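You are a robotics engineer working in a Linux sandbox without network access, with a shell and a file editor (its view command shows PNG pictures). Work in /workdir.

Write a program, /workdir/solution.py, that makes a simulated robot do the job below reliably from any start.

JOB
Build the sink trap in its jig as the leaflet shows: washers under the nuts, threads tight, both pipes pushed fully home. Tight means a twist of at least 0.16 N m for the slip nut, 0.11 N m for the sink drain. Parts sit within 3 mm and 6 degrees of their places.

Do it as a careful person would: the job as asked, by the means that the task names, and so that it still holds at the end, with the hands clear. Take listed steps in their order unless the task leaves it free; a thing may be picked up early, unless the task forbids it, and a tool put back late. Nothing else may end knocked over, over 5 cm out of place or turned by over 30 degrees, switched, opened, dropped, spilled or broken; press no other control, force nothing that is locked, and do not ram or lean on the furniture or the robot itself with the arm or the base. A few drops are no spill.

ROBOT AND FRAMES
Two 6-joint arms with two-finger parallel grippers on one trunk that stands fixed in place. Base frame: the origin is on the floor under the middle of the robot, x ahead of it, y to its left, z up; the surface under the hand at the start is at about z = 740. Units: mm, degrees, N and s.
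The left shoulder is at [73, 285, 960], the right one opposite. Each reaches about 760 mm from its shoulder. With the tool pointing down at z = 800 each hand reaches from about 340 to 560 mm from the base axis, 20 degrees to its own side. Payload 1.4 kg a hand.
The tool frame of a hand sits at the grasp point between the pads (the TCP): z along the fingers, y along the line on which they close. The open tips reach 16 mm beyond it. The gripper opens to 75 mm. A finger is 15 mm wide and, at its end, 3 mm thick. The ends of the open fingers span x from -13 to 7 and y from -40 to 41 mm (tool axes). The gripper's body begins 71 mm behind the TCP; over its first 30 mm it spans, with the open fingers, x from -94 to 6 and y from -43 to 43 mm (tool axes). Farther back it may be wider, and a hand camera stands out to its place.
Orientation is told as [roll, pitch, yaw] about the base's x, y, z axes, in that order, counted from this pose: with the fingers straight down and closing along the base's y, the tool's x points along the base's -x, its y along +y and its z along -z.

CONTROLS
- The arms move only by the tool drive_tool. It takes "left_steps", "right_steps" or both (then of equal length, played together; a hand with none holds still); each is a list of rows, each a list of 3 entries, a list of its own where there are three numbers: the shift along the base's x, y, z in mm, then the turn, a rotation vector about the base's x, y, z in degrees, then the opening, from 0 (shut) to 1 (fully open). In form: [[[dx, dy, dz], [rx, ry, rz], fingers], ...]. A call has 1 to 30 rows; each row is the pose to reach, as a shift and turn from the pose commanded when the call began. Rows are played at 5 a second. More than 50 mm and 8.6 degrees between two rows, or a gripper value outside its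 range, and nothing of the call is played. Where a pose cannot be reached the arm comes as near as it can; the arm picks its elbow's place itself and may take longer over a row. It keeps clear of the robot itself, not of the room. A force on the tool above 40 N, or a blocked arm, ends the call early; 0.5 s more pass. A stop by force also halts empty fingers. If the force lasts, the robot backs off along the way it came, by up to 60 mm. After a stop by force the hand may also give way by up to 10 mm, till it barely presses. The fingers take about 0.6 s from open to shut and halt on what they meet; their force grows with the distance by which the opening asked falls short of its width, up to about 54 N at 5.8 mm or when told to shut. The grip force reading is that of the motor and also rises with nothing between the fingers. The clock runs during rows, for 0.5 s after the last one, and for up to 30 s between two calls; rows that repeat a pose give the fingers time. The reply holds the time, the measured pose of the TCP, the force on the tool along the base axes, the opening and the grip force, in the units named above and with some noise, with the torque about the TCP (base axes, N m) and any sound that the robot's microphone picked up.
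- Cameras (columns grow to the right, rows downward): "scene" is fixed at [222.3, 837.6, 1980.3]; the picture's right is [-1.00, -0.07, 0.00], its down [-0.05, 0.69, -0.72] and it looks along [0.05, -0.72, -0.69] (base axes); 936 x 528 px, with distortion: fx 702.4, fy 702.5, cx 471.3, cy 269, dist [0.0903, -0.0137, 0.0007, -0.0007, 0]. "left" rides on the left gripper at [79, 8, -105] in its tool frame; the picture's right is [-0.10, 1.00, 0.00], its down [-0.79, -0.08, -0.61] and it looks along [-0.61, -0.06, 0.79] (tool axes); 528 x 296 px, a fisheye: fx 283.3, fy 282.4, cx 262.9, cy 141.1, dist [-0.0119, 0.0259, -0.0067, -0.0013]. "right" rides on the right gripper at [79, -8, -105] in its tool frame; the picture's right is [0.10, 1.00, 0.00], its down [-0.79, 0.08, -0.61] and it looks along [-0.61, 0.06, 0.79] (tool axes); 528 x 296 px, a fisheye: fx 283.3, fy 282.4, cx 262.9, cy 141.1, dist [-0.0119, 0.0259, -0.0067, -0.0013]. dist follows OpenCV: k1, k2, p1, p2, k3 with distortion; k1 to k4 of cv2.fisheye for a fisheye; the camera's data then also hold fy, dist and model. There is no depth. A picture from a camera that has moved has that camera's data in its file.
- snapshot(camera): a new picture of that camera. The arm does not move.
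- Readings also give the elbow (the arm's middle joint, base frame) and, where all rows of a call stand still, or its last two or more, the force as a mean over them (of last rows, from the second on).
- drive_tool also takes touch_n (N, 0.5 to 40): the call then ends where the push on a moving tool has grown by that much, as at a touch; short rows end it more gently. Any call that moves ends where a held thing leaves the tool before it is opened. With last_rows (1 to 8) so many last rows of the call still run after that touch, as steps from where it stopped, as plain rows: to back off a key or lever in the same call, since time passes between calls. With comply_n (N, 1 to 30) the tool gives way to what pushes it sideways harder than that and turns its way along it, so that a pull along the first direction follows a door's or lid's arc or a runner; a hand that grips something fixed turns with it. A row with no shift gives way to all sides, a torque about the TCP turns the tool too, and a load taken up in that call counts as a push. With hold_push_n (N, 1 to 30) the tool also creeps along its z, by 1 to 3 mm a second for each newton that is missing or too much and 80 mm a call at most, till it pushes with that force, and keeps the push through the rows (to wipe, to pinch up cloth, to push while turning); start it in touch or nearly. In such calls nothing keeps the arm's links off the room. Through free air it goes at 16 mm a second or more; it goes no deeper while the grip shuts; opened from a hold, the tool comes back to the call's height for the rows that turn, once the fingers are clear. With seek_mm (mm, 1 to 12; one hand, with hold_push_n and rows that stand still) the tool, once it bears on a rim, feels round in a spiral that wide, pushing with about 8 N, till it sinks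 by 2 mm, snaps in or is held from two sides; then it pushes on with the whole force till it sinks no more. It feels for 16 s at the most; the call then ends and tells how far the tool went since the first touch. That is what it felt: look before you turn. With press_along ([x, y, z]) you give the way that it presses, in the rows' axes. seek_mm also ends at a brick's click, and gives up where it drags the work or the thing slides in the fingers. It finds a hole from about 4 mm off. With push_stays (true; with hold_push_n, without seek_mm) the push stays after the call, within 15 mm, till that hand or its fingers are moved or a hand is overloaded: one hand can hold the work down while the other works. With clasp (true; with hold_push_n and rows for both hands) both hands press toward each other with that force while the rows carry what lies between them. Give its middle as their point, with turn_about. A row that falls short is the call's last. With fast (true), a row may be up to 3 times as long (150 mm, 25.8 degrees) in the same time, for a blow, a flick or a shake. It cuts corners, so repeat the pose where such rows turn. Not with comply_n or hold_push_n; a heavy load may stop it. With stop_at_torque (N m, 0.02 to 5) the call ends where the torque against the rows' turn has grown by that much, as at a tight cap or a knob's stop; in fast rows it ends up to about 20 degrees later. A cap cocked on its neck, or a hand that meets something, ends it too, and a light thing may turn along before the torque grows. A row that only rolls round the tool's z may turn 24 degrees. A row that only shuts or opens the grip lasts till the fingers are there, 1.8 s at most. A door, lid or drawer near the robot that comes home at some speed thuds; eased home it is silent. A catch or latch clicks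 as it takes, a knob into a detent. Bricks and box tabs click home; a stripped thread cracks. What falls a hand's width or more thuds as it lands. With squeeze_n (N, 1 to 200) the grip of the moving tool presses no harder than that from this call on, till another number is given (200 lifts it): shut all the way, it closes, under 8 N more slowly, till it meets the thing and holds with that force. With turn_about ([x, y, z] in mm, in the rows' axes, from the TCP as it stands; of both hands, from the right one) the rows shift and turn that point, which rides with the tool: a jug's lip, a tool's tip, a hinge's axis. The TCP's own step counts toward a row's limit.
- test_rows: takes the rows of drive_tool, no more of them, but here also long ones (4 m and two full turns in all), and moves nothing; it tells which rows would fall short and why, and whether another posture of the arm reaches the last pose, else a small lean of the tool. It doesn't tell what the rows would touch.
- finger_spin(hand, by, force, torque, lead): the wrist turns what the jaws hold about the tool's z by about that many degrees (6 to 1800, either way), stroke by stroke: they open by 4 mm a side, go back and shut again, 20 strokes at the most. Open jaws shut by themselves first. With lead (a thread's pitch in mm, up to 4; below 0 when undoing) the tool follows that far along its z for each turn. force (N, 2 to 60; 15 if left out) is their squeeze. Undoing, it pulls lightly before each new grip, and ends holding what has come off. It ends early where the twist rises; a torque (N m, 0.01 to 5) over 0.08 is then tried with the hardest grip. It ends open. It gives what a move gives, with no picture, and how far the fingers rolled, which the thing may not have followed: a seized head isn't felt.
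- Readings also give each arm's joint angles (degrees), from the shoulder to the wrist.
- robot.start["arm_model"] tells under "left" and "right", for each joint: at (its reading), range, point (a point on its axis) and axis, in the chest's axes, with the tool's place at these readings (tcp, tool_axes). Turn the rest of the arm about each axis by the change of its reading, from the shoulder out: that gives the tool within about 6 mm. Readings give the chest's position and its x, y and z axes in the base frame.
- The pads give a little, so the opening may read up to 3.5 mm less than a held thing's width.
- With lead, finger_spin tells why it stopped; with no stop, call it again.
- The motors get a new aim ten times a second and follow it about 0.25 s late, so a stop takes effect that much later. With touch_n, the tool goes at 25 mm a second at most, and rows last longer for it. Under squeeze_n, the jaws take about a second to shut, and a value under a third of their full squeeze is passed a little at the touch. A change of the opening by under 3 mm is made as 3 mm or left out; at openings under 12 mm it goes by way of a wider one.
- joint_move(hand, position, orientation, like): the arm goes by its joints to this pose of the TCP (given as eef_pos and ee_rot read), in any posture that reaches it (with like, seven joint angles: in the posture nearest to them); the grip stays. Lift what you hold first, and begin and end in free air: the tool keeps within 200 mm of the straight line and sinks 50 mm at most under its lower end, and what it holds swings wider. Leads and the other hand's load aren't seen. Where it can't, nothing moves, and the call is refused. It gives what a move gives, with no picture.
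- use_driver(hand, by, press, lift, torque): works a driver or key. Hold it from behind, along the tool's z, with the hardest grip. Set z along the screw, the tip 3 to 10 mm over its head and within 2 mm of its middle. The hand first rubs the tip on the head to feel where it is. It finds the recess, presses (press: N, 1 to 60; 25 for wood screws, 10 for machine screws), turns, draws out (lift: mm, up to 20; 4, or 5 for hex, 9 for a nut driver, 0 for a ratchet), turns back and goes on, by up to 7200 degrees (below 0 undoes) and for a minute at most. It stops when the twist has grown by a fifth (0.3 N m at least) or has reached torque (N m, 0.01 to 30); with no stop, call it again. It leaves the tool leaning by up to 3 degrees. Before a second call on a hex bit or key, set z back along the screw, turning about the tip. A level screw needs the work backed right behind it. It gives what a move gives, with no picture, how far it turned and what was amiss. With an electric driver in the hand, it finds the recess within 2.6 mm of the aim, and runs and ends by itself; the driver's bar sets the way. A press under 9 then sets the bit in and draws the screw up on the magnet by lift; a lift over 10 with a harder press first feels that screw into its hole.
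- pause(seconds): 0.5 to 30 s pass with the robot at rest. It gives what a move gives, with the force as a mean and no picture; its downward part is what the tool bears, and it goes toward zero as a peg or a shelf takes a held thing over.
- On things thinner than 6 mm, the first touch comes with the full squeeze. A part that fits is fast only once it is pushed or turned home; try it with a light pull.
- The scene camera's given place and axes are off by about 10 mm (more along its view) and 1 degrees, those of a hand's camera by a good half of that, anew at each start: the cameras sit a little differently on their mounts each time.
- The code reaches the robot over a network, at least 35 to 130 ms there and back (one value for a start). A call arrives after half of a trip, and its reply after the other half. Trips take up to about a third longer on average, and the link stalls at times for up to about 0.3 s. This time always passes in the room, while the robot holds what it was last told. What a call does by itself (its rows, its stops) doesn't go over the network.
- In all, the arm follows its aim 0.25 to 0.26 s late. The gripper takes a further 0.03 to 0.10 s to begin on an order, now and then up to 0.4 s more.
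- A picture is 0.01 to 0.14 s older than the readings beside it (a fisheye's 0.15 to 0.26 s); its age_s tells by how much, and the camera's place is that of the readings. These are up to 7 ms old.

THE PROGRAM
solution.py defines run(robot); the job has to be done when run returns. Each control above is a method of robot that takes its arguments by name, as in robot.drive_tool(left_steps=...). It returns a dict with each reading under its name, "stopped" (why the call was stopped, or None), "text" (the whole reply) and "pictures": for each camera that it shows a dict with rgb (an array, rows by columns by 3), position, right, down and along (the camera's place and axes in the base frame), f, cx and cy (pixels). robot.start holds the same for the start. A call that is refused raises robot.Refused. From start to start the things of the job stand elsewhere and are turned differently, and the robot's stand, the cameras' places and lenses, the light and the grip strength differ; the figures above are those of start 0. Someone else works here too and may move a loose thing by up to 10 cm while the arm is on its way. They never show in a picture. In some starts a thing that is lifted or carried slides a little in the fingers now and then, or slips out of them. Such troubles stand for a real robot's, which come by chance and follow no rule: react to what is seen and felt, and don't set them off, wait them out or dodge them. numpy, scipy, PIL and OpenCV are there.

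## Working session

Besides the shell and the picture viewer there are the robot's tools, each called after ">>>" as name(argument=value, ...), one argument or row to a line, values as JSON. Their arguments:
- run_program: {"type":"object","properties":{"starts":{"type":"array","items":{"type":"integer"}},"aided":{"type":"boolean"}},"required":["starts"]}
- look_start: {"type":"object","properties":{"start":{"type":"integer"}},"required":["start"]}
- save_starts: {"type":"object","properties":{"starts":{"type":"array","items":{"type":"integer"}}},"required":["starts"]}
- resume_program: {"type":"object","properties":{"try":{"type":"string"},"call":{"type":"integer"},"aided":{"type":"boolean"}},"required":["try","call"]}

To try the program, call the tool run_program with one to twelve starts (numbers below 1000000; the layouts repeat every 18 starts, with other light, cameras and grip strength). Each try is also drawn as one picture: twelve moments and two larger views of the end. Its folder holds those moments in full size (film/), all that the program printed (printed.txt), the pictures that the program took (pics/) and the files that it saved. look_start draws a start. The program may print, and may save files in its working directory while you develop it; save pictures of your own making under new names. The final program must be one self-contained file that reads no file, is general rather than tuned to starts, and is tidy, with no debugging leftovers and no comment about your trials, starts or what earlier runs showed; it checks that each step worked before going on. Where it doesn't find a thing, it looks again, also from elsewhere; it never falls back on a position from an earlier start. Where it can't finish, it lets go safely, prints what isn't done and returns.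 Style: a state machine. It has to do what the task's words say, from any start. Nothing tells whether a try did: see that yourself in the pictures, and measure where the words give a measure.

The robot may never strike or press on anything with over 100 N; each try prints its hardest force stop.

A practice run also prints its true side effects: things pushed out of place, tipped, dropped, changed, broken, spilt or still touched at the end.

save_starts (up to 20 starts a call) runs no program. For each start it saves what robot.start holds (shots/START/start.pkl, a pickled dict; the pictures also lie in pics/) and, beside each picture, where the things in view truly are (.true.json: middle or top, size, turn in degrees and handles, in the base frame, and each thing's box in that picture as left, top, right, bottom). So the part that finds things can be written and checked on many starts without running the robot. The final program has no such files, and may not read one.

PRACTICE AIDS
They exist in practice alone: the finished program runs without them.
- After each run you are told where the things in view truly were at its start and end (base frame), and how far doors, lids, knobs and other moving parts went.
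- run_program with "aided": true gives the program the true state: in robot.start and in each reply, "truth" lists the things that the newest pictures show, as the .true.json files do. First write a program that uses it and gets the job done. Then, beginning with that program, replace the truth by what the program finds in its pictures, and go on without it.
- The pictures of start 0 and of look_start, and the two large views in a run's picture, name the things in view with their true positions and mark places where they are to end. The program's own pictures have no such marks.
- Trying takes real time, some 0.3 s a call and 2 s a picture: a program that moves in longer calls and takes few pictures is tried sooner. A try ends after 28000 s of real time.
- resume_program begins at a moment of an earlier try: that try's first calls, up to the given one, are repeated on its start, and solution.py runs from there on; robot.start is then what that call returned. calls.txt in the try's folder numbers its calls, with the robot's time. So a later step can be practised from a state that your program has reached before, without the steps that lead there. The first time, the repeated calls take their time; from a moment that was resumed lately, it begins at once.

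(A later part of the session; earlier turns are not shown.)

```bash
cd /workdir; cat src/m_bench.py src/n_route.py
```

```text
# ---------------------------------------------------------------- the bench: what stands where, and getting about

BALL_POINTS = np.vstack([np.eye(3), -np.eye(3)])
PARKED = HOME + [-30.0, 0, 0, 0, 0, 0]


class Bench:
    def __init__(self, robot):
        self.arms = []
        self.arms += [Arm(robot, 'left', self.arms), Arm(robot, 'right', self.arms)]
        self.chance = np.random.default_rng(0)
        self.jig = Thing('jig', JIG, BROWN, is_round=False)
        self.leaflet = Thing('leaflet', LEAFLET)
        self.board = Thing('peg board', BOARD, WOOD, is_round=False)
        self.pegs = Thing('pegs', PEGS)
        self.unseen = Thing('whatever stands on the table', Shape([Box((-2000, -2000, 0), (2000, 2000, 75))], (0, 0, 0), 3000),
                            pose=shift(0, 0, TABLE_Z))
        self.parts = make_parts(self.jig)
        self.bare_spots = np.zeros((0, 3))
        self.sightings, self.pictures = [], []

    def things(self, *without):
        """All that stands on the table at a known place."""
        without += tuple(arm.held for arm in self.arms)
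        return [thing for thing in [self.jig, self.leaflet, self.board, self.pegs, self.unseen] + self.parts
                if thing.pose is not None and thing not in without]

    def obstacles(self, arm, *without, as_parked=False):
        """What an arm has to keep clear of; as_parked takes the other arm to be out of the way if its hand is empty."""
        other = arm.other
        if as_parked and other.held is None:
            return self.things(*without) + [TRUNK] + self.parked_arm(other)
        return self.things(*without) + [TRUNK] + ball_things(arm_balls(other, other.joints(), tool_balls(other)))

    @functools.lru_cache(maxsize=None)
    def parked_arm(self, arm):
        return ball_things(arm_balls(arm, PARKED, hand_balls(arm.side, FULL_OPENING)))

    @functools.lru_cache(maxsize=None)
    def meeting_places(self, arm, count=30000):
        """Poses of the tool, between the two arms, in which it could hold out a part, with their costs."""
        tools = shift(self.chance.uniform([260, -170, 880], [520, 170, 1130], (count, 3)))
        tools[:, :3, :3] = Rotation.from_quat(self.chance.normal(size=(count, 4))).as_matrix()
        costs = posture_cost(arm.links.joints(tools), 10)
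        usable = np.flatnonzero(costs < 28)[:2500]
        return tools[usable], costs[usable]

    def free_spots(self, part, aside, count=8):
        """Places on the bare table, spread out and near the robot, where a part could be put down."""
        spots, others = self.bare_spots, self.things(part)
        room = np.min([other.distance(spots + 8 * UP) - (70 if other is self.jig else 35) for other in others + [TRUNK]], 0)
        ranges = np.array([np.linalg.norm((spots - arm.links.base)[:, :2], axis=1) for arm in self.arms])
        costs = np.where(room > part.shape.radius, np.abs(ranges - 420).min(0) + (0.2 if aside else 1) * ranges.max(0), np.inf)
        chosen = []
        while len(chosen) < count and np.isfinite(costs).any():
            chosen.append(spots[np.argmin(costs)])
            costs[np.linalg.norm(spots - chosen[-1], axis=1) < 75] = np.inf
        return chosen

    def room(self, arm, q, as_parked=False):
        return gaps(arm_balls(arm, q, tool_balls(arm)), self.obstacles(arm, as_parked=as_parked))

    # -- moving

    def go(self, arm, q):
        """Take an arm through free air to true joint angles."""
        arm.drift = np.zeros(6)
        for _ in range(3):
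            path = find_path(arm, arm.joints(), q, tool_balls(arm), self.obstacles(arm), self.chance)
            if path is not None:
                break
        else:
            raise Trouble('there is no free way for the %s arm' % arm.name)
        for via in path:
            before = arm.q
            if arm.follow(arm.eased(arm.q, arm.readings_for(via)), rest=int(via is path[-1])):
                raise Trouble('the %s arm was stopped on its way' % arm.name)
        arm.learn_lag(np.abs(arm.q - before) > 3)
        if not arm.in_step and self.room(arm, q) > 30:
            arm.jump(arm.q)

    def park(self, arm):
        if arm.held is None and travel(arm.joints(), PARKED) > 60:
            self.go(arm, PARKED)

    # -- looking

    def look(self, arm):
        picture = arm.look()
        self.label(picture)
        self.pictures = self.pictures[-70:] + [picture]
        return picture

    def screens(self, arm, *without):
        """What may hide things from an arm's camera."""
        other, camera = arm.other, (arm.tool() @ arm.seat)[:3, 3]
        hand = moved_balls(other.tool(), hand_balls(other.side, other.opening)) + [0, 0, 0, 3.0]
        things = self.things(self.unseen, self.leaflet, self.pegs, *without) + [ball_thing(hand)]
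        return [thing for thing in things if norm(thing.middle - camera) < thing.shape.radius + 260]

    def label(self, picture):
        """Class a picture's pixels by colour, leaving out the white of the leaflet, the jig's labels and the robot."""
        picture.hues = colours(picture)
        picture.kind = picture.hues.copy()
        into, other = inv(picture.pose), picture.arm.other
        for thing, faces in ((self.jig, JIG_LABELS), (self.leaflet, [LEAFLET_FACE])):
            for face in faces if thing.pose is not None else ():
                picture.paint(picture.kind, apply(into @ thing.pose, face), UNKNOWN)
        balls = moved_balls(into, arm_balls(other, other.true_joints(picture.other_q), hand_balls(other.side, FULL_OPENING)))
        for ball in balls[balls[:, 2] > 2 * balls[:, 3]]:
            radius = 1.15 * picture.focal[0] * ball[3] / norm(ball[:3])
            cv2.circle(picture.kind, np.round(picture.project(ball[:3])).astype(int), int(radius) + 2, UNKNOWN, -1)

    def recalibrate(self):
        self.jig.pose = calibrate(self.arms, self.sightings, self.jig.pose)
        for picture in self.pictures:
            picture.place()

    def best_view(self, arm, Q, costs, target):
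        """The cheapest of the viewpoints that has room and a free line of sight, with its cost."""
        for batch in np.array_split(np.argsort(costs)[:400], 16):
            for i in batch[self.room(arm, Q[batch], True) > ROOMY + 8] if len(batch) else ():
                eye = (arm.links.tool(Q[i]) @ arm.seat)[:3, 3]
                sight = np.linspace(target + 35 * unit(eye - target), eye, 40)
                if all(thing.distance(sight).min() > 9 for thing in self.things(self.unseen) if norm(thing.middle - target) > 30):
                    return costs[i], arm, Q[i]
        return np.inf, arm, None

    def look_at(self, target, arms=None, seen=(), near=170.0):
        """Take a close picture of a point, from a side from which the pictures `seen` do not show it."""
        options = []
        for arm in arms or self.arms:
            Q, ranges = viewpoints(arm, target, near, near + 280, 8, self.chance)
            sides = unit((arm.links.tool(Q) @ arm.seat)[:, :3, 3] - target)
            costs = ranges + 0.1 * travel(arm.q, Q) + 150 * np.maximum(0.6 - sides[:, 2], 0)
            for picture in seen:
                costs += 500 * np.maximum(0.55 - np.linalg.norm(sides - unit(picture.pose[:3, 3] - target), axis=1), 0)
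            options.append(self.best_view(arm, Q, costs, target))
        _, arm, q = min(options, key=lambda option: option[0])
        if q is None:
            return None
        self.park(arm.other)
        self.go(arm, q)
        return self.look(arm)

    def sweep(self, look):
        """Swing each arm over the table, high up, taking pictures."""
        for arm in self.arms:
            self.park(arm.other)
            for k, azimuth in enumerate(range(-40 if arm.side < 0 else -100, 61, 20)):
                q = np.array([azimuth, -16, 112, 62, 90, 0.0] if k % 2 else [azimuth, 0, 103, 84, 90, 0.0])
                if self.room(arm, q) > ROOMY + 5:
                    self.go(arm, q)
                    look(arm)

    # -- the jig and the arms' calibration

    def find_jig(self):
        for arm in self.arms:
            if seat_camera(arm, [p for p in self.pictures if p.arm is arm]) < 0.7:
                raise Trouble('the %s camera does not show its own fingers' % arm.name)
        for picture in self.pictures:
            picture.place()
        found = [(*search_jig(picture), picture) for picture in self.pictures]
        support, sighting, picture = max(found, key=lambda one: one[0])
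        if support < 0.62:
            raise Trouble('the jig was not found')
        self.jig.pose = picture.pose @ sighting.T
        self.sightings = [sighting for support, sighting, picture in found
                          if support > 0.62 and norm((picture.pose @ sighting.T - self.jig.pose)[:3, 3]) < 90]
        self.recalibrate()
        for picture in self.pictures:
            self.label(picture)
        self.leaflet.pose = find_leaflet(self.calibrated_pictures(), self.jig.pose)

    def calibrated_pictures(self):
        return [p for p in self.pictures if any(sighting.arm is p.arm for sighting in self.sightings)]

    def study_jig(self, arm, count=7):
        """Look at the jig in postures that differ as much as they can, to learn how the arm stands."""
        self.park(arm.other)
        target = self.jig.middle
        Q, ranges = viewpoints(arm, target, 230, 640, 14, self.chance, 8000)
        for _ in range(count if len(Q) else 0):
            used = [sighting.q for sighting in self.sightings if sighting.arm is arm] + [arm.q]
            q = self.best_view(arm, Q, 0.25 * ranges - cdist(Q * [1.5, 1.5, 1.5, 1, 1, 1], np.multiply(used, [1.5, 1.5, 1.5, 1, 1, 1])).min(1), target)[2]
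            if q is None:
                break
            self.go(arm, q)
            picture = self.look(arm)
            T = inv(picture.pose) @ self.jig.pose
            outline = Outline(picture, JIG, T, spacing=5)
            guesses = [(U, ((8, 6, 4), (3, 2))) for U in slid(outline, T, 40 if len(used) < 4 else 15, 2)] if outline.count > 30 else []
            support, sighting = sight_jig(picture, guesses)
            if support < 0.62:
                support, sighting = search_jig(picture)
            if support > 0.62:
                self.sightings.append(sighting)
                self.jig.pose = calibrate(self.arms, self.sightings, self.jig.pose)

    # -- the parts

    def find_board(self, pictures):
        """Find the peg board, whose pegs face the same way as the jig's labels."""
        self.identify([self.board], pictures)
        if self.board.pose is not None:
            self.pegs.pose = self.board.pose @ rot_z(0 if self.board.pose[:3, 0] @ self.jig.pose[:3, 0] > 0 else 180)

    def note_bare_table(self, pictures):
        view = TopView(pictures, TABLE, self.jig.pose, 0, 150)
        bare = cv2.erode((view.map > 0).astype(np.uint8), np.ones((31, 31), np.uint8), borderValue=0) > 0
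        self.bare_spots = view.points[::7, ::7][bare[::7, ::7]]

    def level_for(self, thing, point):
        """The height over the table at which a thing would rest at this point: on a peg, the board or the jig's plate."""
        bases = [(self.pegs, 22.0)] * (thing.colour in (BLUE, RED)) + [(self.board, 14.0), (self.jig, 10.1)]
        for base, height in bases:
            if base in self.things(thing) and base.distance(np.array([[point[0], point[1], TABLE_Z + height - 3]]))[0] < 0:
                return height
        return 0.0

    def top_view(self, pictures, colour):
        view = TopView(pictures, colour, self.jig.pose, 20 if colour in (BLUE, RED) else 15, 330)
        for thing in self.things(self.unseen, self.jig, self.board, self.pegs):
            view.erase(thing, 8)
        return view

    def judge(self, thing, guess, pictures, reach=20.0, least=0.25, thorough=True):
        """Fit a loose thing from a guess. Its score suffers if it would hover, or sink into something."""
        others = self.things(self.unseen, self.leaflet, thing)
        score, pose = locate(thing, guess, pictures, [other for other in others if other is not self.pegs], reach, least,
                             self.chance if thorough else None)
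        skin = apply(pose, thing.shape.surface(3.0))
        gap = gaps(np.hstack([skin, 0 * skin[:, :1]]), others)
        return score - 0.015 * max(abs(gap) - 5, 0), pose

    def grounded(self, thing, pose):
        """A fitted pose set right in tilt and height, as far as the thing evidently lies flat on something."""
        middle, up = apply(pose, thing.shape.middle), pose[2, :3]
        for tilt in thing.tilts:
            normal = rot_x(tilt)[2, :3]
            if thing.is_round:
                normal = apply(rot_z(heading(up) - heading(normal)), normal)
            if angle_between(up, normal) < 6:
                pose = about(middle, swing(pose[:3, :3] @ normal, UP)) @ pose
                break
        skin = apply(pose, thing.shape.surface(1.5))
        lowest = skin[skin[:, 2] < skin[:, 2].min() + 0.7].mean(0)
        drop = skin[:, 2].min() - TABLE_Z - self.level_for(thing, lowest)
        return shift(0, 0, -drop * (abs(drop) < 10)) @ pose

    def polish(self, thing, score, pose, pictures):
        """Try to better a weak fit by starting again from poses near it."""
        for k in range(30):
            if score > 0.75:
                break
            jolt = nudge(self.chance.normal(size=6) * [4, 4, 3, 12, 12, 15] * self.chance.uniform(0.3, 1.3) * (k > 0))
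            guess = about(apply(pose, thing.shape.middle), jolt) @ pose
            score, pose = max((score, pose), self.judge(thing, guess, pictures, 12.0, thorough=k % 8 == 0), key=lambda fitted: fitted[0])
        return score, pose

    def identify(self, wanted, pictures):
        """Set the poses of those wanted things that the pictures show."""
        views, found = {colour: self.top_view(pictures, colour) for colour in {thing.colour for thing in wanted}}, []
        for kind in {thing.shape: thing for thing in wanted}.values():
            for tilt in kind.tilts:
                for guess in views[kind.colour].places_for(kind, tilt, 2 if kind.shape.radius > 60 else 3 + len(wanted)):
                    guess = shift(0, 0, self.level_for(kind, apply(guess, kind.shape.middle))) @ guess
                    score, pose = self.judge(kind, guess, pictures, thorough=False)
                    found.append((score - 0.04 * (tilt != kind.tilts[0]), pose, kind.shape))

        def is_vacant(pose, shape):
            return all(np.mean(part.distance(apply(pose, shape.surface(8.0))) < 6) < 0.25 for part in self.parts if part in self.things())

        tried = []
        for score, pose, shape in sorted(found, key=lambda one: -one[0]):
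            thing = next((thing for thing in wanted if thing.shape is shape and thing.pose is None), None)
            if thing and score > 0.25 and tried.count(shape) < 4 and is_vacant(pose, shape):
                tried.append(shape)
                if shape.radius < 60:
                    score, pose = self.polish(thing, score, pose, pictures)
                if score > (0.52 if shape.radius < 60 else 0.45):
                    thing.pose = self.grounded(thing, pose)

    def look_closer(self, pictures, times):
        """Take close pictures of whatever the pictures show that is not accounted for. Returns them."""
        view, taken = self.top_view(pictures, NEUTRAL), []
        disc = stencil(plane_grid(*[np.arange(-17, 18)] * 2, 0).reshape(-1, 3)[:, :2] * 0.9, view.CELL, 12)
        spots = [T[:3, 3] + 18 * UP for score, T in view.best_places(lambda yaw: disc, [0], 12, 42) if score > 0.22]
        for spot in sorted(spots, key=lambda spot: -spot[1]):
            near = [p for p in taken if norm(p.pose[:3, 3] - spot) < 260 and p.shows(p.pixels(spot + 25 * BALL_POINTS)).all()]
            for _ in range(times - len(near)):
                picture = self.look_at(spot, seen=near)
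                if picture is not None:
                    near.append(picture)
                    taken.append(picture)
        return taken


# ---------------------------------------------------------------- how a part gets from where it is to where it goes

BACK_OFF, LIFT = 45.0, 30.0
Move = collections.namedtuple('Move', 'kind arm tool grip width opening', defaults=(None,) * 4)


def posture_cost(q, least=5.0):
    """How awkward joint angles are; infinite within `least` degrees of a limit."""
    margin = joint_margin(q)
    cost = (2 * np.maximum(15 - margin, 0) + 0.6 * np.maximum(80 - q[..., 2], 0) + 1.2 * np.maximum(62 - q[..., 2], 0)
            + 0.2 * np.abs(q[..., 4] - 90) + 0.04 * np.abs(q[..., 5]))
    return np.where(margin > least, cost, np.inf)


def drawn_back(tool, distance=BACK_OFF):
    return tool @ shift(np.multiply.outer(distance, -UP))


class Route:
    """Plans the picks, hand-overs and rests on the table that bring one part home, or out of the way."""
    PICK, PASS, PUT, DOUBT = 30.0, 110.0, 70.0, 12.0

    def __init__(self, bench, part, aside=False, shunned=()):
        self.bench, self.part, self.aside, self.shunned = bench, part, aside, shunned
        self.things = bench.things(part) + [TRUNK]
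        self.grips, self.widths, self.costs = part.grips, part.widths, part.grip_costs
        self.holder = next((arm for arm in bench.arms if arm.held is part), None)
        if self.holder:
            self.grips = np.concatenate([self.grips, [inv(self.holder.hold)]])
            self.widths, self.costs = np.append(self.widths, self.holder.width), np.append(self.costs, 0.0)
        self.rests = self.resting_places() + [part.pose]
        self.goal = part.goal()
        self.homing = {arm: self.homing_costs(arm) for arm in bench.arms}

    def plan(self):
        start = (self.holder, len(self.grips) - 1) if self.holder else (None, -1)
        return cheapest_route(start, self.moves, lambda state: state == 'home' or (self.aside and state[0] is None and state[1] >= 0), 900)

    def resting_places(self):
        part, places = self.part, []
        for spot in self.bench.free_spots(part, self.aside):
            for tilt in part.tilts[:1] if part.is_round else part.tilts:
                yaws = range(0, 360, 45) if tilt % 180 else [0]
                places += [shift(spot) @ rot_z(yaw) @ part.resting(tilt) for yaw in yaws]
        return places

    def is_held(self, arm, g):
        """Whether this is the grip that the arm has now, which is judged more mildly."""
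        return self.holder is arm and g == len(self.grips) - 1

    # -- what is in reach

    def reach_costs(self, arm, pose, away, g=slice(None), stroke=0.0):
        """Costs, by grip and spin, of holding the part at a pose, moving it by `away` and drawing the hand back."""
        tools = pose @ self.part.spins @ self.grips[g][..., None, :, :]
        least = 2.0 if self.is_held(arm, g) else 5.0
        cost = posture_cost(arm.links.joints(tools), least)
        usable = np.isfinite(cost)
        further = [shift(away) @ tools[usable], drawn_back(tools[usable])]
        if stroke:
            further.append(pose @ rot_z(-stroke) @ inv(pose) @ tools[usable])
        cost[usable] = (cost[usable] + sum(posture_cost(arm.links.joints(T), least) for T in further)) / (1 + len(further))
        return tools, cost

    def homing_cost(self, arm, g=slice(None)):
        """As reach_costs, for the part's place; grips are dearer the less the camera sees of the joint."""
        part = self.part
        tools, cost = self.reach_costs(arm, self.goal, -part.run * self.goal[:3, :3] @ part.way, g, part.stroke)
        seen = apply(inv(self.grips[g] @ arm.seat), [part.mouth + 12 * part.way])[..., 0, :]
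        off = np.degrees(np.arctan2(np.abs(seen[..., :2]), seen[..., 2:])) - [30, 20]
        aslant = np.degrees(np.arccos(np.clip(np.abs(self.grips[g][..., :3, 2] @ part.way), 0, 1)))
        return tools, cost + (3 * np.maximum(off, 0).sum(-1) + 0.4 * np.maximum(aslant - 25, 0) + self.costs[g])[..., None]

    def homing_costs(self, arm):
        costs = self.homing_cost(arm)[1].min(1)
        if self.holder is arm:
            costs[-1] = self.homing_cost(arm, len(costs) - 1)[1].min()
        return costs + (np.inf if self.aside else 0.0)

    def estimate(self, arm):
        """For each grip, a guess of the cost still to come."""
        best = min(costs.min() for costs in self.homing.values())
        return np.full(len(self.grips), self.PUT) if self.aside else np.minimum(self.homing[arm], best + self.PASS + 25)

    # -- what has room

    def room_for(self, arm, tool, pose, width, away, least):
        """Test a grip on the part at a pose. Returns a cost and the opening with which to come or go, or None."""
        things = self.things + self.bench.parked_arm(arm.other)
        carried = arm.links.joints(shift(np.outer([0, 0.3, 0.6, 1], away)) @ tool)
        if gaps(arm_balls(arm, carried, hand_balls(arm.side, width + 3)), things).min() < least:
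            return None
        if gaps(arm_balls(arm, carried[-1], load_balls(self.part, inv(tool) @ pose)), things) < 1.0:
            return None
        things = things + [Thing('itself', self.part.shape, pose=pose)]
        empty, best = arm.links.joints(drawn_back(tool, np.linspace(0, BACK_OFF, 7))), None
        for play in (22, 14, 8):
            opening = min(width + play, FULL_OPENING)
            balls = arm_balls(arm, empty, hand_balls(arm.side, opening))
            gap = gaps(balls, things)
            if gap.min() > least and gap[-1] > 8:
                bulk = gaps(balls[:, balls[0, :, 3] > 7], things).min()
                cost = 4 * max(5 - gap.min(), 0) + 3 * max(12 - bulk, 0) + 0.5 * (22 - play)
                best = min(best or (np.inf,), (cost, opening)) if bulk > 4 else best
        return best

    def test(self, kind, arm, g, pose):
        away = LIFT * UP if kind != 'place' else -self.part.run * pose[:3, :3] @ self.part.way
        tools, costs = self.homing_cost(arm, g) if kind == 'place' else self.reach_costs(arm, pose, away, g)
        costs = costs + sum(60 * np.exp(-np.linalg.norm(arm.links.joints(tools) - q, axis=-1) / 15) for q in self.shunned)
        results, least = [], -2.5 if self.is_held(arm, g) else 0.7
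        for s in np.argsort(costs)[:18:1 if self.part.is_round and kind == 'pick' else 3]:
            room = self.room_for(arm, tools[s], pose, self.widths[g], away, least) if np.isfinite(costs[s]) else None
            if room:
                move = Move(kind, arm, tools[s], inv(pose) @ tools[s] if kind == 'pick' else self.grips[g], self.widths[g], room[1])
                results.append((costs[s] - costs.min() + room[0] - self.DOUBT, move))
                if room[0] < 15 or len(results) > 3:
                    break
        return min(results, key=lambda result: result[0], default=None)

    def test_pass(self, giver, g, h):
        """Find where the giver, with grip g, can hold out the part for the other hand to take with grip h."""
        taker, options = giver.other, []
        openings = [min(self.widths[k] + 20, FULL_OPENING) for k in (g, h)]
        for spin in self.part.spins[::3]:
            across = inv(self.grips[g]) @ spin @ self.grips[h]
            backs = np.linspace(0, BACK_OFF, 4)
            apart = min(ball_gap(moved_balls(drawn_back(across, backs), hand_balls(taker.side, openings[1])), hand_balls(giver.side, self.widths[g])),
                        ball_gap(moved_balls(drawn_back(IDENTITY, backs), hand_balls(giver.side, openings[0])),
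                                 moved_balls(across, hand_balls(taker.side, self.widths[h]))))
            if apart > 5:
                tools, costs = self.bench.meeting_places(giver)
                costs = costs + posture_cost(taker.links.joints(tools @ across), 8) + 3 * max(14 - apart, 0)
                options += [(costs[i], tools[i], across, spin) for i in np.argsort(costs)[:10] if np.isfinite(costs[i])]
        for cost, tool, across, spin in sorted(options, key=lambda option: option[0])[:14]:
            giving, taking = giver.links.joints(drawn_back(tool, backs)), taker.links.joints(drawn_back(tool @ across, backs))
            if min(joint_margin(giving).min(), joint_margin(taking).min()) < 5:
                continue
            load = load_balls(self.part, inv(self.grips[g]))
            first, second = arm_balls(giver, giving, hand_balls(giver.side, 75)), arm_balls(taker, taking, hand_balls(taker.side, 75))
            bulky = first[0, :, 3] > 20
            if (min(gaps(balls, self.things).min() for balls in (first, second, moved_balls(tool, load))) > 30
                    and min(ball_gap(first[:, bulky], second[0]), ball_gap(second[:, bulky], first[0])) > 20):
                return cost - 25 - self.DOUBT, Move('pass', taker, tool, spin @ self.grips[h], self.widths[h], openings[1])
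        return None

    def moves(self, state):
        arm, k = state
        if arm is None:
            for arm in self.bench.arms:
                costs, rest = self.reach_costs(arm, self.rests[k], LIFT * UP)[1].min(1) + self.costs, self.estimate(arm)
                for g in np.flatnonzero(np.isfinite(costs[:len(self.part.grips)])):
                    yield self.PICK + costs[g] + self.DOUBT, rest[g], (arm, g), functools.partial(self.test, 'pick', arm, g, self.rests[k])
            return
        if np.isfinite(self.homing[arm][k]):
            yield self.homing[arm][k] + self.DOUBT, 0.0, 'home', functools.partial(self.test, 'place', arm, k, self.goal)
        if self.part.passable and not self.aside:
            rest = self.estimate(arm.other)[:len(self.part.grips)]
            for h in np.argsort(rest + self.bench.chance.uniform(0, 30, len(rest)))[:150]:
                if np.isinf(self.homing[arm.other][h]) or self.can_place(arm.other, h):
                    yield self.PASS + 25 + self.costs[h] + self.DOUBT, rest[h], (arm.other, h), functools.partial(self.test_pass, arm, k, h)
        rest = 0.0 if self.aside else self.PICK + min(self.estimate(arm).min(), self.estimate(arm.other).min()) + 25
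        costs = self.reach_costs(arm, np.array(self.rests[:-1])[:, None], LIFT * UP, k)[1].min(1) if len(self.rests) > 1 else []
        for r in np.flatnonzero(np.isfinite(costs)):
            yield self.PUT + costs[r] + self.DOUBT, rest, (None, r), functools.partial(self.test, 'put', arm, k, self.rests[r])

    @functools.lru_cache(maxsize=None)
    def can_place(self, arm, g):
        return self.test('place', arm, g, self.goal) is not None
```

```bash
cd /workdir; cat src/o_gauge.py src/p_handle.py dev/ck.py dev/core.py dev/plan0.py dev/last.sh
```

```text
# ---------------------------------------------------------------- watching a hand at work

LOOSE = np.array([4.0, 4.0, 1.0, 2.0, 2.0, 3.0])  # doubts about a pose: shift, then turn
DROPPED = np.array([1.5, 1.5, 2.5, 4.0, 4.0, 1.5])
HANDED = np.array([4.0, 4.0, 4.0, 2.0, 2.0, 2.0])
GRIPPED = np.array([1.5, 0.3, 1.5, 0.7, 3.0, 0.7])


class Gauge:
    """Follows, picture by picture, how a hand and the part in it stand toward a target.

    It corrects the arm's joint angles, the pose of the part in the hand, and those of the target and all it sits on.
    """
    DRIFT = np.array([0.2, 0.25, 0.25, 0.5, 0.5, 0.5])

    def __init__(self, bench, arm, target=None, doubt=None):
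        self.bench, self.arm, self.target = bench, arm, target
        self.doubts = {arm.held: GRIPPED} if arm.held else {}
        while isinstance(target, Part):
            self.doubts[target] = doubt if target is self.target and doubt is not None else target.play
            target = target.base if target.fitted else None
        self.first_doubt = np.diag(np.concatenate([self.DRIFT, *self.doubts.values()]) ** 2)
        self.doubt, self.support = self.first_doubt, {}

    def watched(self):
        standing = [self.bench.jig] + [part for part in self.bench.parts if part.fitted]
        return list(dict.fromkeys((standing if self.target in standing else []) + list(self.doubts)))

    def pose_of(self, thing, nudges):
        """A thing's pose once the nudges are made; a held thing's is in the tool's frame."""
        T = nudges.get(thing, IDENTITY)
        if thing is self.arm.held:
            return T @ self.arm.hold
        if isinstance(thing, Part) and thing.fitted:
            return self.pose_of(thing.base, nudges) @ thing.local @ about(thing.pivot, T)
        return about(thing.middle, T) @ thing.pose

    def look(self, touched=False):
        """Take a picture and learn from it. Returns the share of each thing's outline that it bears out."""
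        arm, watched = self.arm, self.watched()
        picture = self.bench.look(arm)
        q = arm.true_joints(picture.q, picture.lead)
        screens = in_camera(picture, self.bench.screens(arm, *watched))

        def nudges_of(x):
            return dict(zip(self.doubts, map(nudge, x[6:].reshape(-1, 6))))

        def poses_of(x):
            into, nudges = inv(arm.links.tool(q + x[:6]) @ arm.seat), nudges_of(x)
            return [(inv(arm.seat) if thing is arm.held else into) @ self.pose_of(thing, nudges) for thing in watched]

        def outlines_at(x):
            placed = [(thing.shape, T) for thing, T in zip(watched, poses_of(x))]
            return [Outline(picture, *one, screens + [other for other in placed if other is not one]) for one in placed]

        def attempt(x, reaches, forgetting):
            prior = np.linalg.inv(self.doubt + forgetting * self.first_doubt)
            x, _ = fit(poses_of, outlines_at(x), prior, reaches, x)
            outlines = outlines_at(x)
            x, information = fit(poses_of, outlines, prior, (2, 2), x)
            return {thing: outline.support(T) for thing, outline, T in zip(watched, outlines, poses_of(x))}, x, information, outlines

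        def merit(support, x, information, outlines):
            weights = [np.sqrt(outline.count) * (1.0 if thing in self.doubts else 0.5) + 1e-6 for thing, outline in zip(watched, outlines)]
            return np.average(list(support.values()), weights=weights)

        zero = np.zeros(len(self.doubt))
        best = attempt(zero, (4, 3), 0.6 if touched else 0.06)
        for width in (1.0, 4.0, 2.0):
            weak = [thing for thing in (self.target, arm.held) if thing and best[0][thing] < 0.9 * max(self.support.get(thing, 1.0), 0.8)]
            if weak:
                outlines = [outline if thing in weak else None for thing, outline in zip(watched, outlines_at(best[1]))]
                found = attempt(sought(poses_of, outlines, width * self.first_doubt, best[1], self.bench.chance), (3,), width)
                best = found if merit(*found) > merit(*best) + 0.03 else best
        self.support, x, information, outlines = best
        note('gauge', self, picture, outlines, poses_of(x), x)
        self.doubt, arm.drift = np.linalg.inv(information), arm.drift + x[:6]
        for thing, pose in reversed([(thing, self.pose_of(thing, nudges_of(x))) for thing in self.doubts]):
            if thing is arm.held:
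                arm.hold = pose
            else:
                thing.pose = pose
        return self.support


# ---------------------------------------------------------------- taking, handing over and putting down

class Lost(Trouble):
    def __init__(self, part):
        super().__init__('the %s is not where it should be' % part.name)


def checked(stopped, doing):
    if stopped:
        raise Trouble('the hand was stopped while %s' % doing)


def likeness(part, pose, like):
    """A part's pose; a round part's is spun to be like another."""
    return spun(pose, like) if part.is_round else pose


def find_thread(bench, part):
    """Look at the tailpiece till it is clear which end is threaded, and make that its upper end."""
    pictures, votes = [], 0.0
    while len(pictures) < (2 if abs(votes) > 1.5 else 5):
        picture = bench.look_at(part.middle, seen=pictures)
        if picture is None:
            break
        pictures.append(picture)
        score, pose = bench.judge(part, part.pose, [picture])
        if score < 0.45:
            raise Lost(part)
        votes += thread_vote(picture, inv(picture.pose) @ pose, in_camera(picture, bench.screens(picture.arm, part)))
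        note('log', 'thread', score, votes)
    if votes < 0:
        part.pose = part.pose @ about(part.shape.middle, rot_x(180))


def stand_off(bench, move):
    """Bring a hand, opened as planned, to where it begins to reach for a part."""
    arm = move.arm
    arm.grip(move.opening)
    bench.go(arm, arm.links.joints(drawn_back(move.tool)))


def reach_in(bench, part, move, planned, doubt):
    """From the stand-off, put the open fingers round the part, watching it on the way."""
    arm = move.arm
    gauge = Gauge(bench, arm, part, doubt)
    aim = Aim(PAD, UP, across=1.6 * part.leeway, along=part.leeway, tilt=2.0, spin=2.0)

    def goal():
        return likeness(part, part.pose, planned) @ move.grip

    play = (move.opening - move.width) / 2
    for back in (22.0, 8.0):
        checked(arm.glide(drawn_back(goal(), back)), 'reaching for the ' + part.name)
        arm.settle(drawn_back(goal(), back), Aim(PAD, arm.tool()[:3, 2], across=0.4 * play, along=4.0, tilt=3.0))
        if gauge.look()[part] < 0.35:
            raise Lost(part)
    arm.settle(goal(), aim)
    gauge.look()
    left = arm.settle(goal(), aim)
    note('reached', arm, left, difference(arm.tool(), goal()))


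def close_on(part, move):
    """Shut the fingers on the part and note how it lies in them."""
    arm = move.arm
    hold = inv(arm.tool()) @ part.pose
    arm.grip(0.0, part.squeeze)
    note('closed', arm, move.width)
    if not move.width - 7 < arm.opening < move.width + 4:
        raise Trouble('the fingers did not close on the ' + part.name)
    slip = as_nudge(likeness(part, hold, inv(move.grip)) @ move.grip) * [1, 0, 1, 0, 1, 0]
    arm.held, arm.hold, arm.width = part, nudge(slip) @ inv(move.grip), move.width


def check_hold(bench, arm):
    """Make sure that the part is still in the hand, and see how it lies there."""
    part = arm.held
    if arm.opening < arm.width - 9 or Gauge(bench, arm).look()[part] < 0.35:
        raise Trouble('the %s has slipped' % part.name)


def let_go(arm, opening):
    """Open the hand and draw it back."""
    part = arm.held
    arm.grip(opening)
    arm.held = None
    checked(arm.glide(drawn_back(arm.tool())), 'leaving the ' + part.name)


def pick(bench, part, move):
    arm, planned = move.arm, part.pose
    bench.park(arm.other)
    stand_off(bench, move)
    score, pose = bench.judge(part, part.pose, [bench.look(arm)])
    note('spotted', part, score, pose, bench.pictures[-1])
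    if score < 0.45:
        raise Lost(part)
    part.pose = pose
    reach_in(bench, part, move, planned, LOOSE)
    close_on(part, move)
    checked(arm.glide(shift(LIFT * UP) @ arm.tool()), 'lifting the ' + part.name)
    check_hold(bench, arm)


def hand_over(bench, part, move):
    taker, giver = move.arm, move.arm.other
    bench.park(taker)
    bench.go(giver, giver.links.joints(move.tool))
    check_hold(bench, giver)
    part.pose = planned = giver.tool() @ giver.hold
    stand_off(bench, move._replace(tool=planned @ move.grip))
    Gauge(bench, taker, part, HANDED).look()
    reach_in(bench, part, move, planned, HANDED)
    close_on(part, move)
    let_go(giver, min(giver.width + 20, FULL_OPENING))
    check_hold(bench, taker)
    bench.park(giver)


def put(bench, part, move):
    arm, rest = move.arm, move.tool @ inv(move.grip)
    bench.park(arm.other)
    bench.go(arm, arm.links.joints(shift(LIFT * UP) @ move.tool))
    check_hold(bench, arm)
    goal = likeness(part, rest, arm.tool() @ arm.hold) @ inv(arm.hold)
    checked(arm.glide(shift(4 * UP) @ goal), 'putting down the ' + part.name)
    arm.settle(shift(4 * UP) @ goal, Aim(PAD, across=3))
    checked(arm.glide(shift(-1.5 * UP) @ goal, pace=4), 'putting down the ' + part.name)
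    part.pose = rest
    let_go(arm, move.opening)
from core import *
import io,sys,core,traceback
SH={k:v for k,v in globals().items() if isinstance(v,Shape)}
class P(pickle.Pickler):
    def persistent_id(s,o):
        if o is s.robot: return 'robot'
        if isinstance(o,Shape): return next((k for k,v in SH.items() if v is o),None)
class Gone: pass
class U(pickle.Unpickler):
    def find_class(s,m,n):
        try: return super().find_class(m,n)
        except AttributeError: return Gone
    def persistent_load(s,k): return s.robot if k=='robot' else SH[k]
def save(o,robot,name):
    with open(name,'wb') as f: p=P(f); p.robot=robot; p.dump(o)
def restore(name,robot=None):
    with open(name,'rb') as f: u=U(f); u.robot=robot; return u.load()
class Proxy:
    def __init__(s,robot,n=0): s.r,s.n,s.start,s.Refused,s.last,s.truth=robot,n,robot.start,robot.Refused,robot.start,None
    def __getattr__(s,k):
        def f(**a):
            s.n+=1; r=getattr(s.r,k)(**a)
            if k!='snapshot': s.last=r
            if r.get('truth'): s.truth=r['truth']
            if r.get('stopped'): log('STOPPED',k,r['stopped'])
            for key in r:
                if 'out of reach' in key: log('REACH',key,r[key])
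                if 'sound' in key.lower() or 'heard' in key.lower(): log('SOUND',key,r[key])
            return r
        return f
R=[None]
def log(*a):
    with open('log.txt','a') as f: print('%d'%(R[0].n if R[0] else 0),*[round(float(x),2) if isinstance(x,(float,np.floating)) else x for x in a],file=f)
def desc(m):
    if m.kind=='pass': return 'pass>%s z%d'%(m.arm.name[0],apply(m.grip,PAD)[2])
    return '%s %s z%d t%d j3=%d o%d'%(m.kind,m.arm.name[0],apply(m.grip,PAD)[2],angle_between(m.tool[:3,2],-UP),m.arm.links.joints(m.tool)[2],m.opening-m.width)
def n_gauge(g,pic,outs,poses,x):
    log('#gauge',g.arm.name[0],' '.join('%s %.2f/%d'%(t.name.split()[-1],s,o.count) for (t,s),o in zip(g.support.items(),outs)),'drift',x[:6].round(1),*[w for t,v in zip(g.doubts,x[6:].reshape(-1,6)) for w in (t.name.split()[-1],v.round(1))])
    os.makedirs('g',exist_ok=True); c=copy.copy(pic); c.arm=None
    with open('g/%d.pkl'%(R[0].n if R[0] else 0),'wb') as f: pickle.dump((c,[(t.name,T) for t,T in zip(g.support,poses)]),f)
    cv2.imwrite('g/%d.jpg'%(R[0].n if R[0] else 0),draw(pic,list(zip(outs,poses)),3,box=((263,120),300,230))[...,::-1])
def n_spotted(p,s,T,pic):
    log('  spotted',p.name,s,difference(p.pose@shift(p.shape.middle),T@shift(p.shape.middle)).round(1))
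    os.makedirs('g',exist_ok=True); c=copy.copy(pic); c.arm=None; U=inv(pic.pose)@T
    with open('g/%d.pkl'%R[0].n,'wb') as f: pickle.dump((c,[('before',inv(pic.pose)@p.pose),(p.name,U)]),f)
    cv2.imwrite('g/%d.jpg'%R[0].n,draw(pic,[(Outline(pic,p.shape,U),U)],3,box=((263,120),300,230))[...,::-1])
NOTES.update(gauge=n_gauge,reached=lambda a,left,d:log('  reached',left,d.round(1)),closed=lambda a,w:log('  closed',a.opening,w,R[0].last[a.name+'_grip_force']),
    spotted=n_spotted,plan=lambda p,ms:log('PLAN',p.name,' | '.join(map(desc,ms)) if ms else None),log=log)
def checkpoint(job,state):
    keep=job.bench.pictures; job.bench.pictures=keep if state=='take_stock' else []
    save((job,state),R[0],'ck_%d_%s.pkl'%(R[0].n,state)); job.bench.pictures=keep
def begin(robot,ck=None):
    """ck: (try, call)"""
    if ck is None or 'time' not in robot.start or robot.start['time']==0:
        R[0]=Proxy(robot); job=Job(R[0]); return job,job.survey
    R[0]=Proxy(robot,ck[1]); f=sorted(glob.glob('/workdir/runs/%s*/ck_%d_*.pkl'%ck),key=os.path.getmtime)[-1 if len(ck)<3 else ck[2]]
    job,state=restore(f,R[0]); refresh(job,robot); return job,getattr(job,state)
def machine(job,state,until=lambda job,state:False):
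    while state:
        checkpoint(job,state.__name__); log('STATE',state.__name__,job.part.name if job.part else '','t=%.0f cpu=%.0f'%(R[0].last.get('time',0),time.process_time()))
        if until(job,state.__name__): return state
        try: state=state()
        except Trouble as e: log('TROUBLE',e); return None
        except Exception: log('CRASH',traceback.format_exc(-3)); return None

def refresh(job,robot):
    """bring a checkpoint up to the present code"""
    b=job.bench; new=Job(Proxy(robot)); nb=new.bench
    for o,n in [(job,new),(b,nb)]+list(zip(b.arms,nb.arms)):
        for k,v in n.__dict__.items(): o.__dict__.setdefault(k,v)
    for o in b.parts:
        if 'pose' in o.__dict__: o.local=o.__dict__.pop('pose'); o.was=o.fitted; o.fitted=False
    for o in b.parts:
        if o.__dict__.pop('was',False): o.mark(True,o.local)
    m=dict(zip([nb.jig]+nb.parts,[b.jig]+b.parts))
    for o,n in zip(b.parts,nb.parts):
        for k,v in n.__dict__.items():
            if k not in ('pose','local','fitted') and not (k in KEEP and k in o.__dict__): o.__dict__[k]=m.get(v,v) if isinstance(v,Thing) else v
KEEP=('base','doubt','sure')
def n_lag(a,slid):
    with open('lag.txt','a') as f: print(a.side,a.held.weight if a.held else -1,*a.q.round(2),*(a.way*slid),*(a.command-a.q).round(2),file=f)
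NOTES.update(lag=n_lag)
def n_mate(m,what):
    a=m.arm; log('  ',what,'depth %.1f side %.1f tilt %.1f'%m.offset(),'F',a.force.round(0),'w %.1f'%a.opening)
NOTES.update(mate=n_mate)
def fit_state(part):
    return as_nudge(inv(likeness(part,part.goal(),part.pose))@part.pose).round(1)

def wrench(a,point,way=0.):
    """force and torque that the tool exerts, from the leads"""
    J=a.links.jacobian(a.joints(),point); A=np.hstack([np.degrees(J[:3].T)/1000,J[3:].T])
    return np.linalg.solve(A,STIFFNESS*(a.command-a.q-a.balance(a.q)-way*a.band(a.q)))

def tru(part):
    """true centre, yaw, tilt of the nearest thing of this name; and the believed one"""
    key=part.name.split()[-1]; c=[t for t in (R[0].truth or []) if t['name'].split()[-1]==key]
    if not c: return 'unseen'
    ref=apply(part.goal(),part.shape.middle) if isinstance(part,Part) else part.middle
    t=min(c,key=lambda t:norm(np.array(t['centre'])-ref)); return '%s %s y%d t%d'%(key,' '.join('%d'%x for x in t['centre']),t['yaw'],t['tilt'])
def lead_read(a):
    r=R[0].last; J=a.links.jacobian(a.q,a.links.tool(a.q)[:3,3])
    return -(np.degrees(np.array(r[a.name+'_contact_force'])@J[:3])/1000+np.array(r[a.name+'_torque'])@J[3:])/STIFFNESS

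NOTES.update(released=lambda m,s:log('  released',s,fit_state(m.part),tru(m.part)))
def auto(robot,run):
    """the checkpoint of that run whose time is the robot's"""
    t=robot.start.get('time',0); best=None
    for d in glob.glob('/workdir/runs/%s*'%run):
        if not os.path.exists(d+'/calls.txt') or os.path.abspath(d)==os.getcwd(): continue
        for l in open(d+'/calls.txt'):
            w=l.split()
            if len(w)>2 and w[0].isdigit() and abs(float(w[1])-t)<.3 and glob.glob('%s/ck_%s_*'%(d,w[0])): best=(os.path.basename(d),int(w[0]))
    return best
import glob,os,pickle,json,time
for _f in sorted(glob.glob('/workdir/src/*.py')): exec(compile(open(_f).read(),_f,'exec'))
from lib import grid,show,zoom
np.set_printoptions(precision=2,suppress=True,linewidth=200)
def draw(pic,items,k=2,gain=1.,box=None,flip=True):
    """items: (outline, T) or (uv array, colour)"""
    im=cv2.resize(pic.rgb,None,fx=k,fy=k,interpolation=cv2.INTER_CUBIC)
    im=(255*np.clip(im/255.*gain,0,1)**.75).astype(np.uint8)
    for it in items:
        if isinstance(it[0],Outline):
            o,T=it
            if o.count<8: continue
            o.seek(T,2); e,w=o.errors(T,1.5); pts=zip(o.uv,[(0,255,0) if g else (255,0,0) for g in (abs(e)<1.2)&(w>.1)])
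        else: pts=[(u,it[1]) for u in it[0]]
        for u,c in pts: cv2.circle(im,tuple(int(round(((a+.5)*k-.5)*16)) for a in u),14 if k>2 else 10,c,-1,cv2.LINE_AA,4)
    if box is not None:
        (cx,cy),w,h=box; x0=int(np.clip(cx-w/2,0,pic.width-w)); y0=int(np.clip(cy-h/2,0,pic.height-h)); im=im[y0*k:(y0+h)*k,x0*k:(x0+w)*k]
    return np.ascontiguousarray(im[::-1,::-1]) if flip and pic.fisheye else im
from scipy.spatial import cKDTree
def refine_dims(make,D,views,free,its=4,prior=(20,20,20,5,5,5),reach=2.5,sd=2.,others=None,spacing=2.):
    """views: list of [pic,T]; T updated in place"""
    for it in range(its):
        sh=make(**D); sh2=[make(**{**D,k:D[k]+.1}) for k in free]
        H=np.eye(len(free))/sd**2; g=np.zeros(len(free)); sup=[]; es=[]
        for v in views:
            p,U=v[:2]; ot=v[2] if len(v)>2 else ()
            o=Outline(p,sh,U,ot,spacing=spacing)
            if o.count<10: continue
            x,_=fit(lambda x:[U@nudge(x)],[o],prior,(reach,2)); U=v[1]=U@nudge(x)
            o=Outline(p,sh,U,ot,spacing=spacing); sup.append(o.support(U)); o.seek(U,reach); e,w=o.errors(U,reach*.4); es.append(e[w>.3])
            eye=inv(U)[:3,3]; uv=p.project(apply(U,o.points))
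            dn=lambda Q:np.sum((p.project(apply(U,Q))-uv)*o.normal,1)
            Jp=np.stack([dn(apply(nudge(1e-3*a),o.points))*1e3 for a in np.eye(6)],1); Jd=[]
            for s2 in sh2:
                Q,A=s2.edges(eye,.25); d,i=cKDTree(np.hstack([Q,A*3])).query(np.hstack([o.points,o.along*3]))
                dd=Q[i]-o.points; dd-=o.along*np.sum(dd*o.along,1)[:,None]
                Jd.append(np.where(d<.6,dn(o.points+dd),0)/.1)
            Jd=np.stack(Jd,1); A=Jp.T@(Jp*w[:,None])+np.diag(1/np.square(prior)); B=Jp.T@(Jd*w[:,None]); K=np.linalg.solve(A,B)
            H+=Jd.T@(Jd*w[:,None])-B.T@K; g+=Jd.T@(e*w)-K.T@(Jp.T@(e*w))
        dx=-np.linalg.solve(H,g)
        for k,d in zip(free,dx): D[k]=round(float(D[k]+np.clip(d*1.3,-1,1)),2)
        print('support %.3f rms %.3f'%(np.mean(sup),np.concatenate(es).std()),{k:D[k] for k in free})
    print('sd',dict(zip(free,np.sqrt(np.diag(np.linalg.inv(H))).round(2).tolist())))
    return D
NOTES={}
def note(kind,*a):
    if kind in NOTES: NOTES[kind](*a)
from ck import *
def desc(p,m):
    if m.kind=='pass': return 'pass>%s z%d'%(m.arm.name[0],apply(m.grip,PAD)[2])
    return '%s %s z%d t%d j3=%d o%d'%(m.kind,m.arm.name[0],apply(m.grip,PAD)[2],angle_between(m.tool[:3,2],-UP),m.arm.links.joints(m.tool)[2],m.opening-m.width)
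def plan_all(b):
    for p in b.parts:
        t=time.time(); r=Route(b,p).plan(); print('  %-11s %.1fs'%(p.name,time.time()-t),' | '.join(desc(p,m) for m in r) if r else None)
        p.pose=p.goal(); p.fitted=True
if __name__=='__main__':
  for s in sys.argv[1:]: print(s); plan_all(restore(f'plan{s}.pkl'))
#!/bin/bash
# usage: last.sh [exclude-pattern] [run]
cd /workdir/runs; n=${2:-$(ls -d [0-9]* | tail -1 | cut -c1-3)}; date +%T
for d in ${n}_*; do echo "== $d"; grep -v "#\|STATE${1:+\|$1}" $d/log.txt | cut -c1-${W:-190} | tail -${N:-70}; tail -4 $d/printed.txt | cut -c1-200; ls -t $d | grep ^ck_ | head -1; done
```

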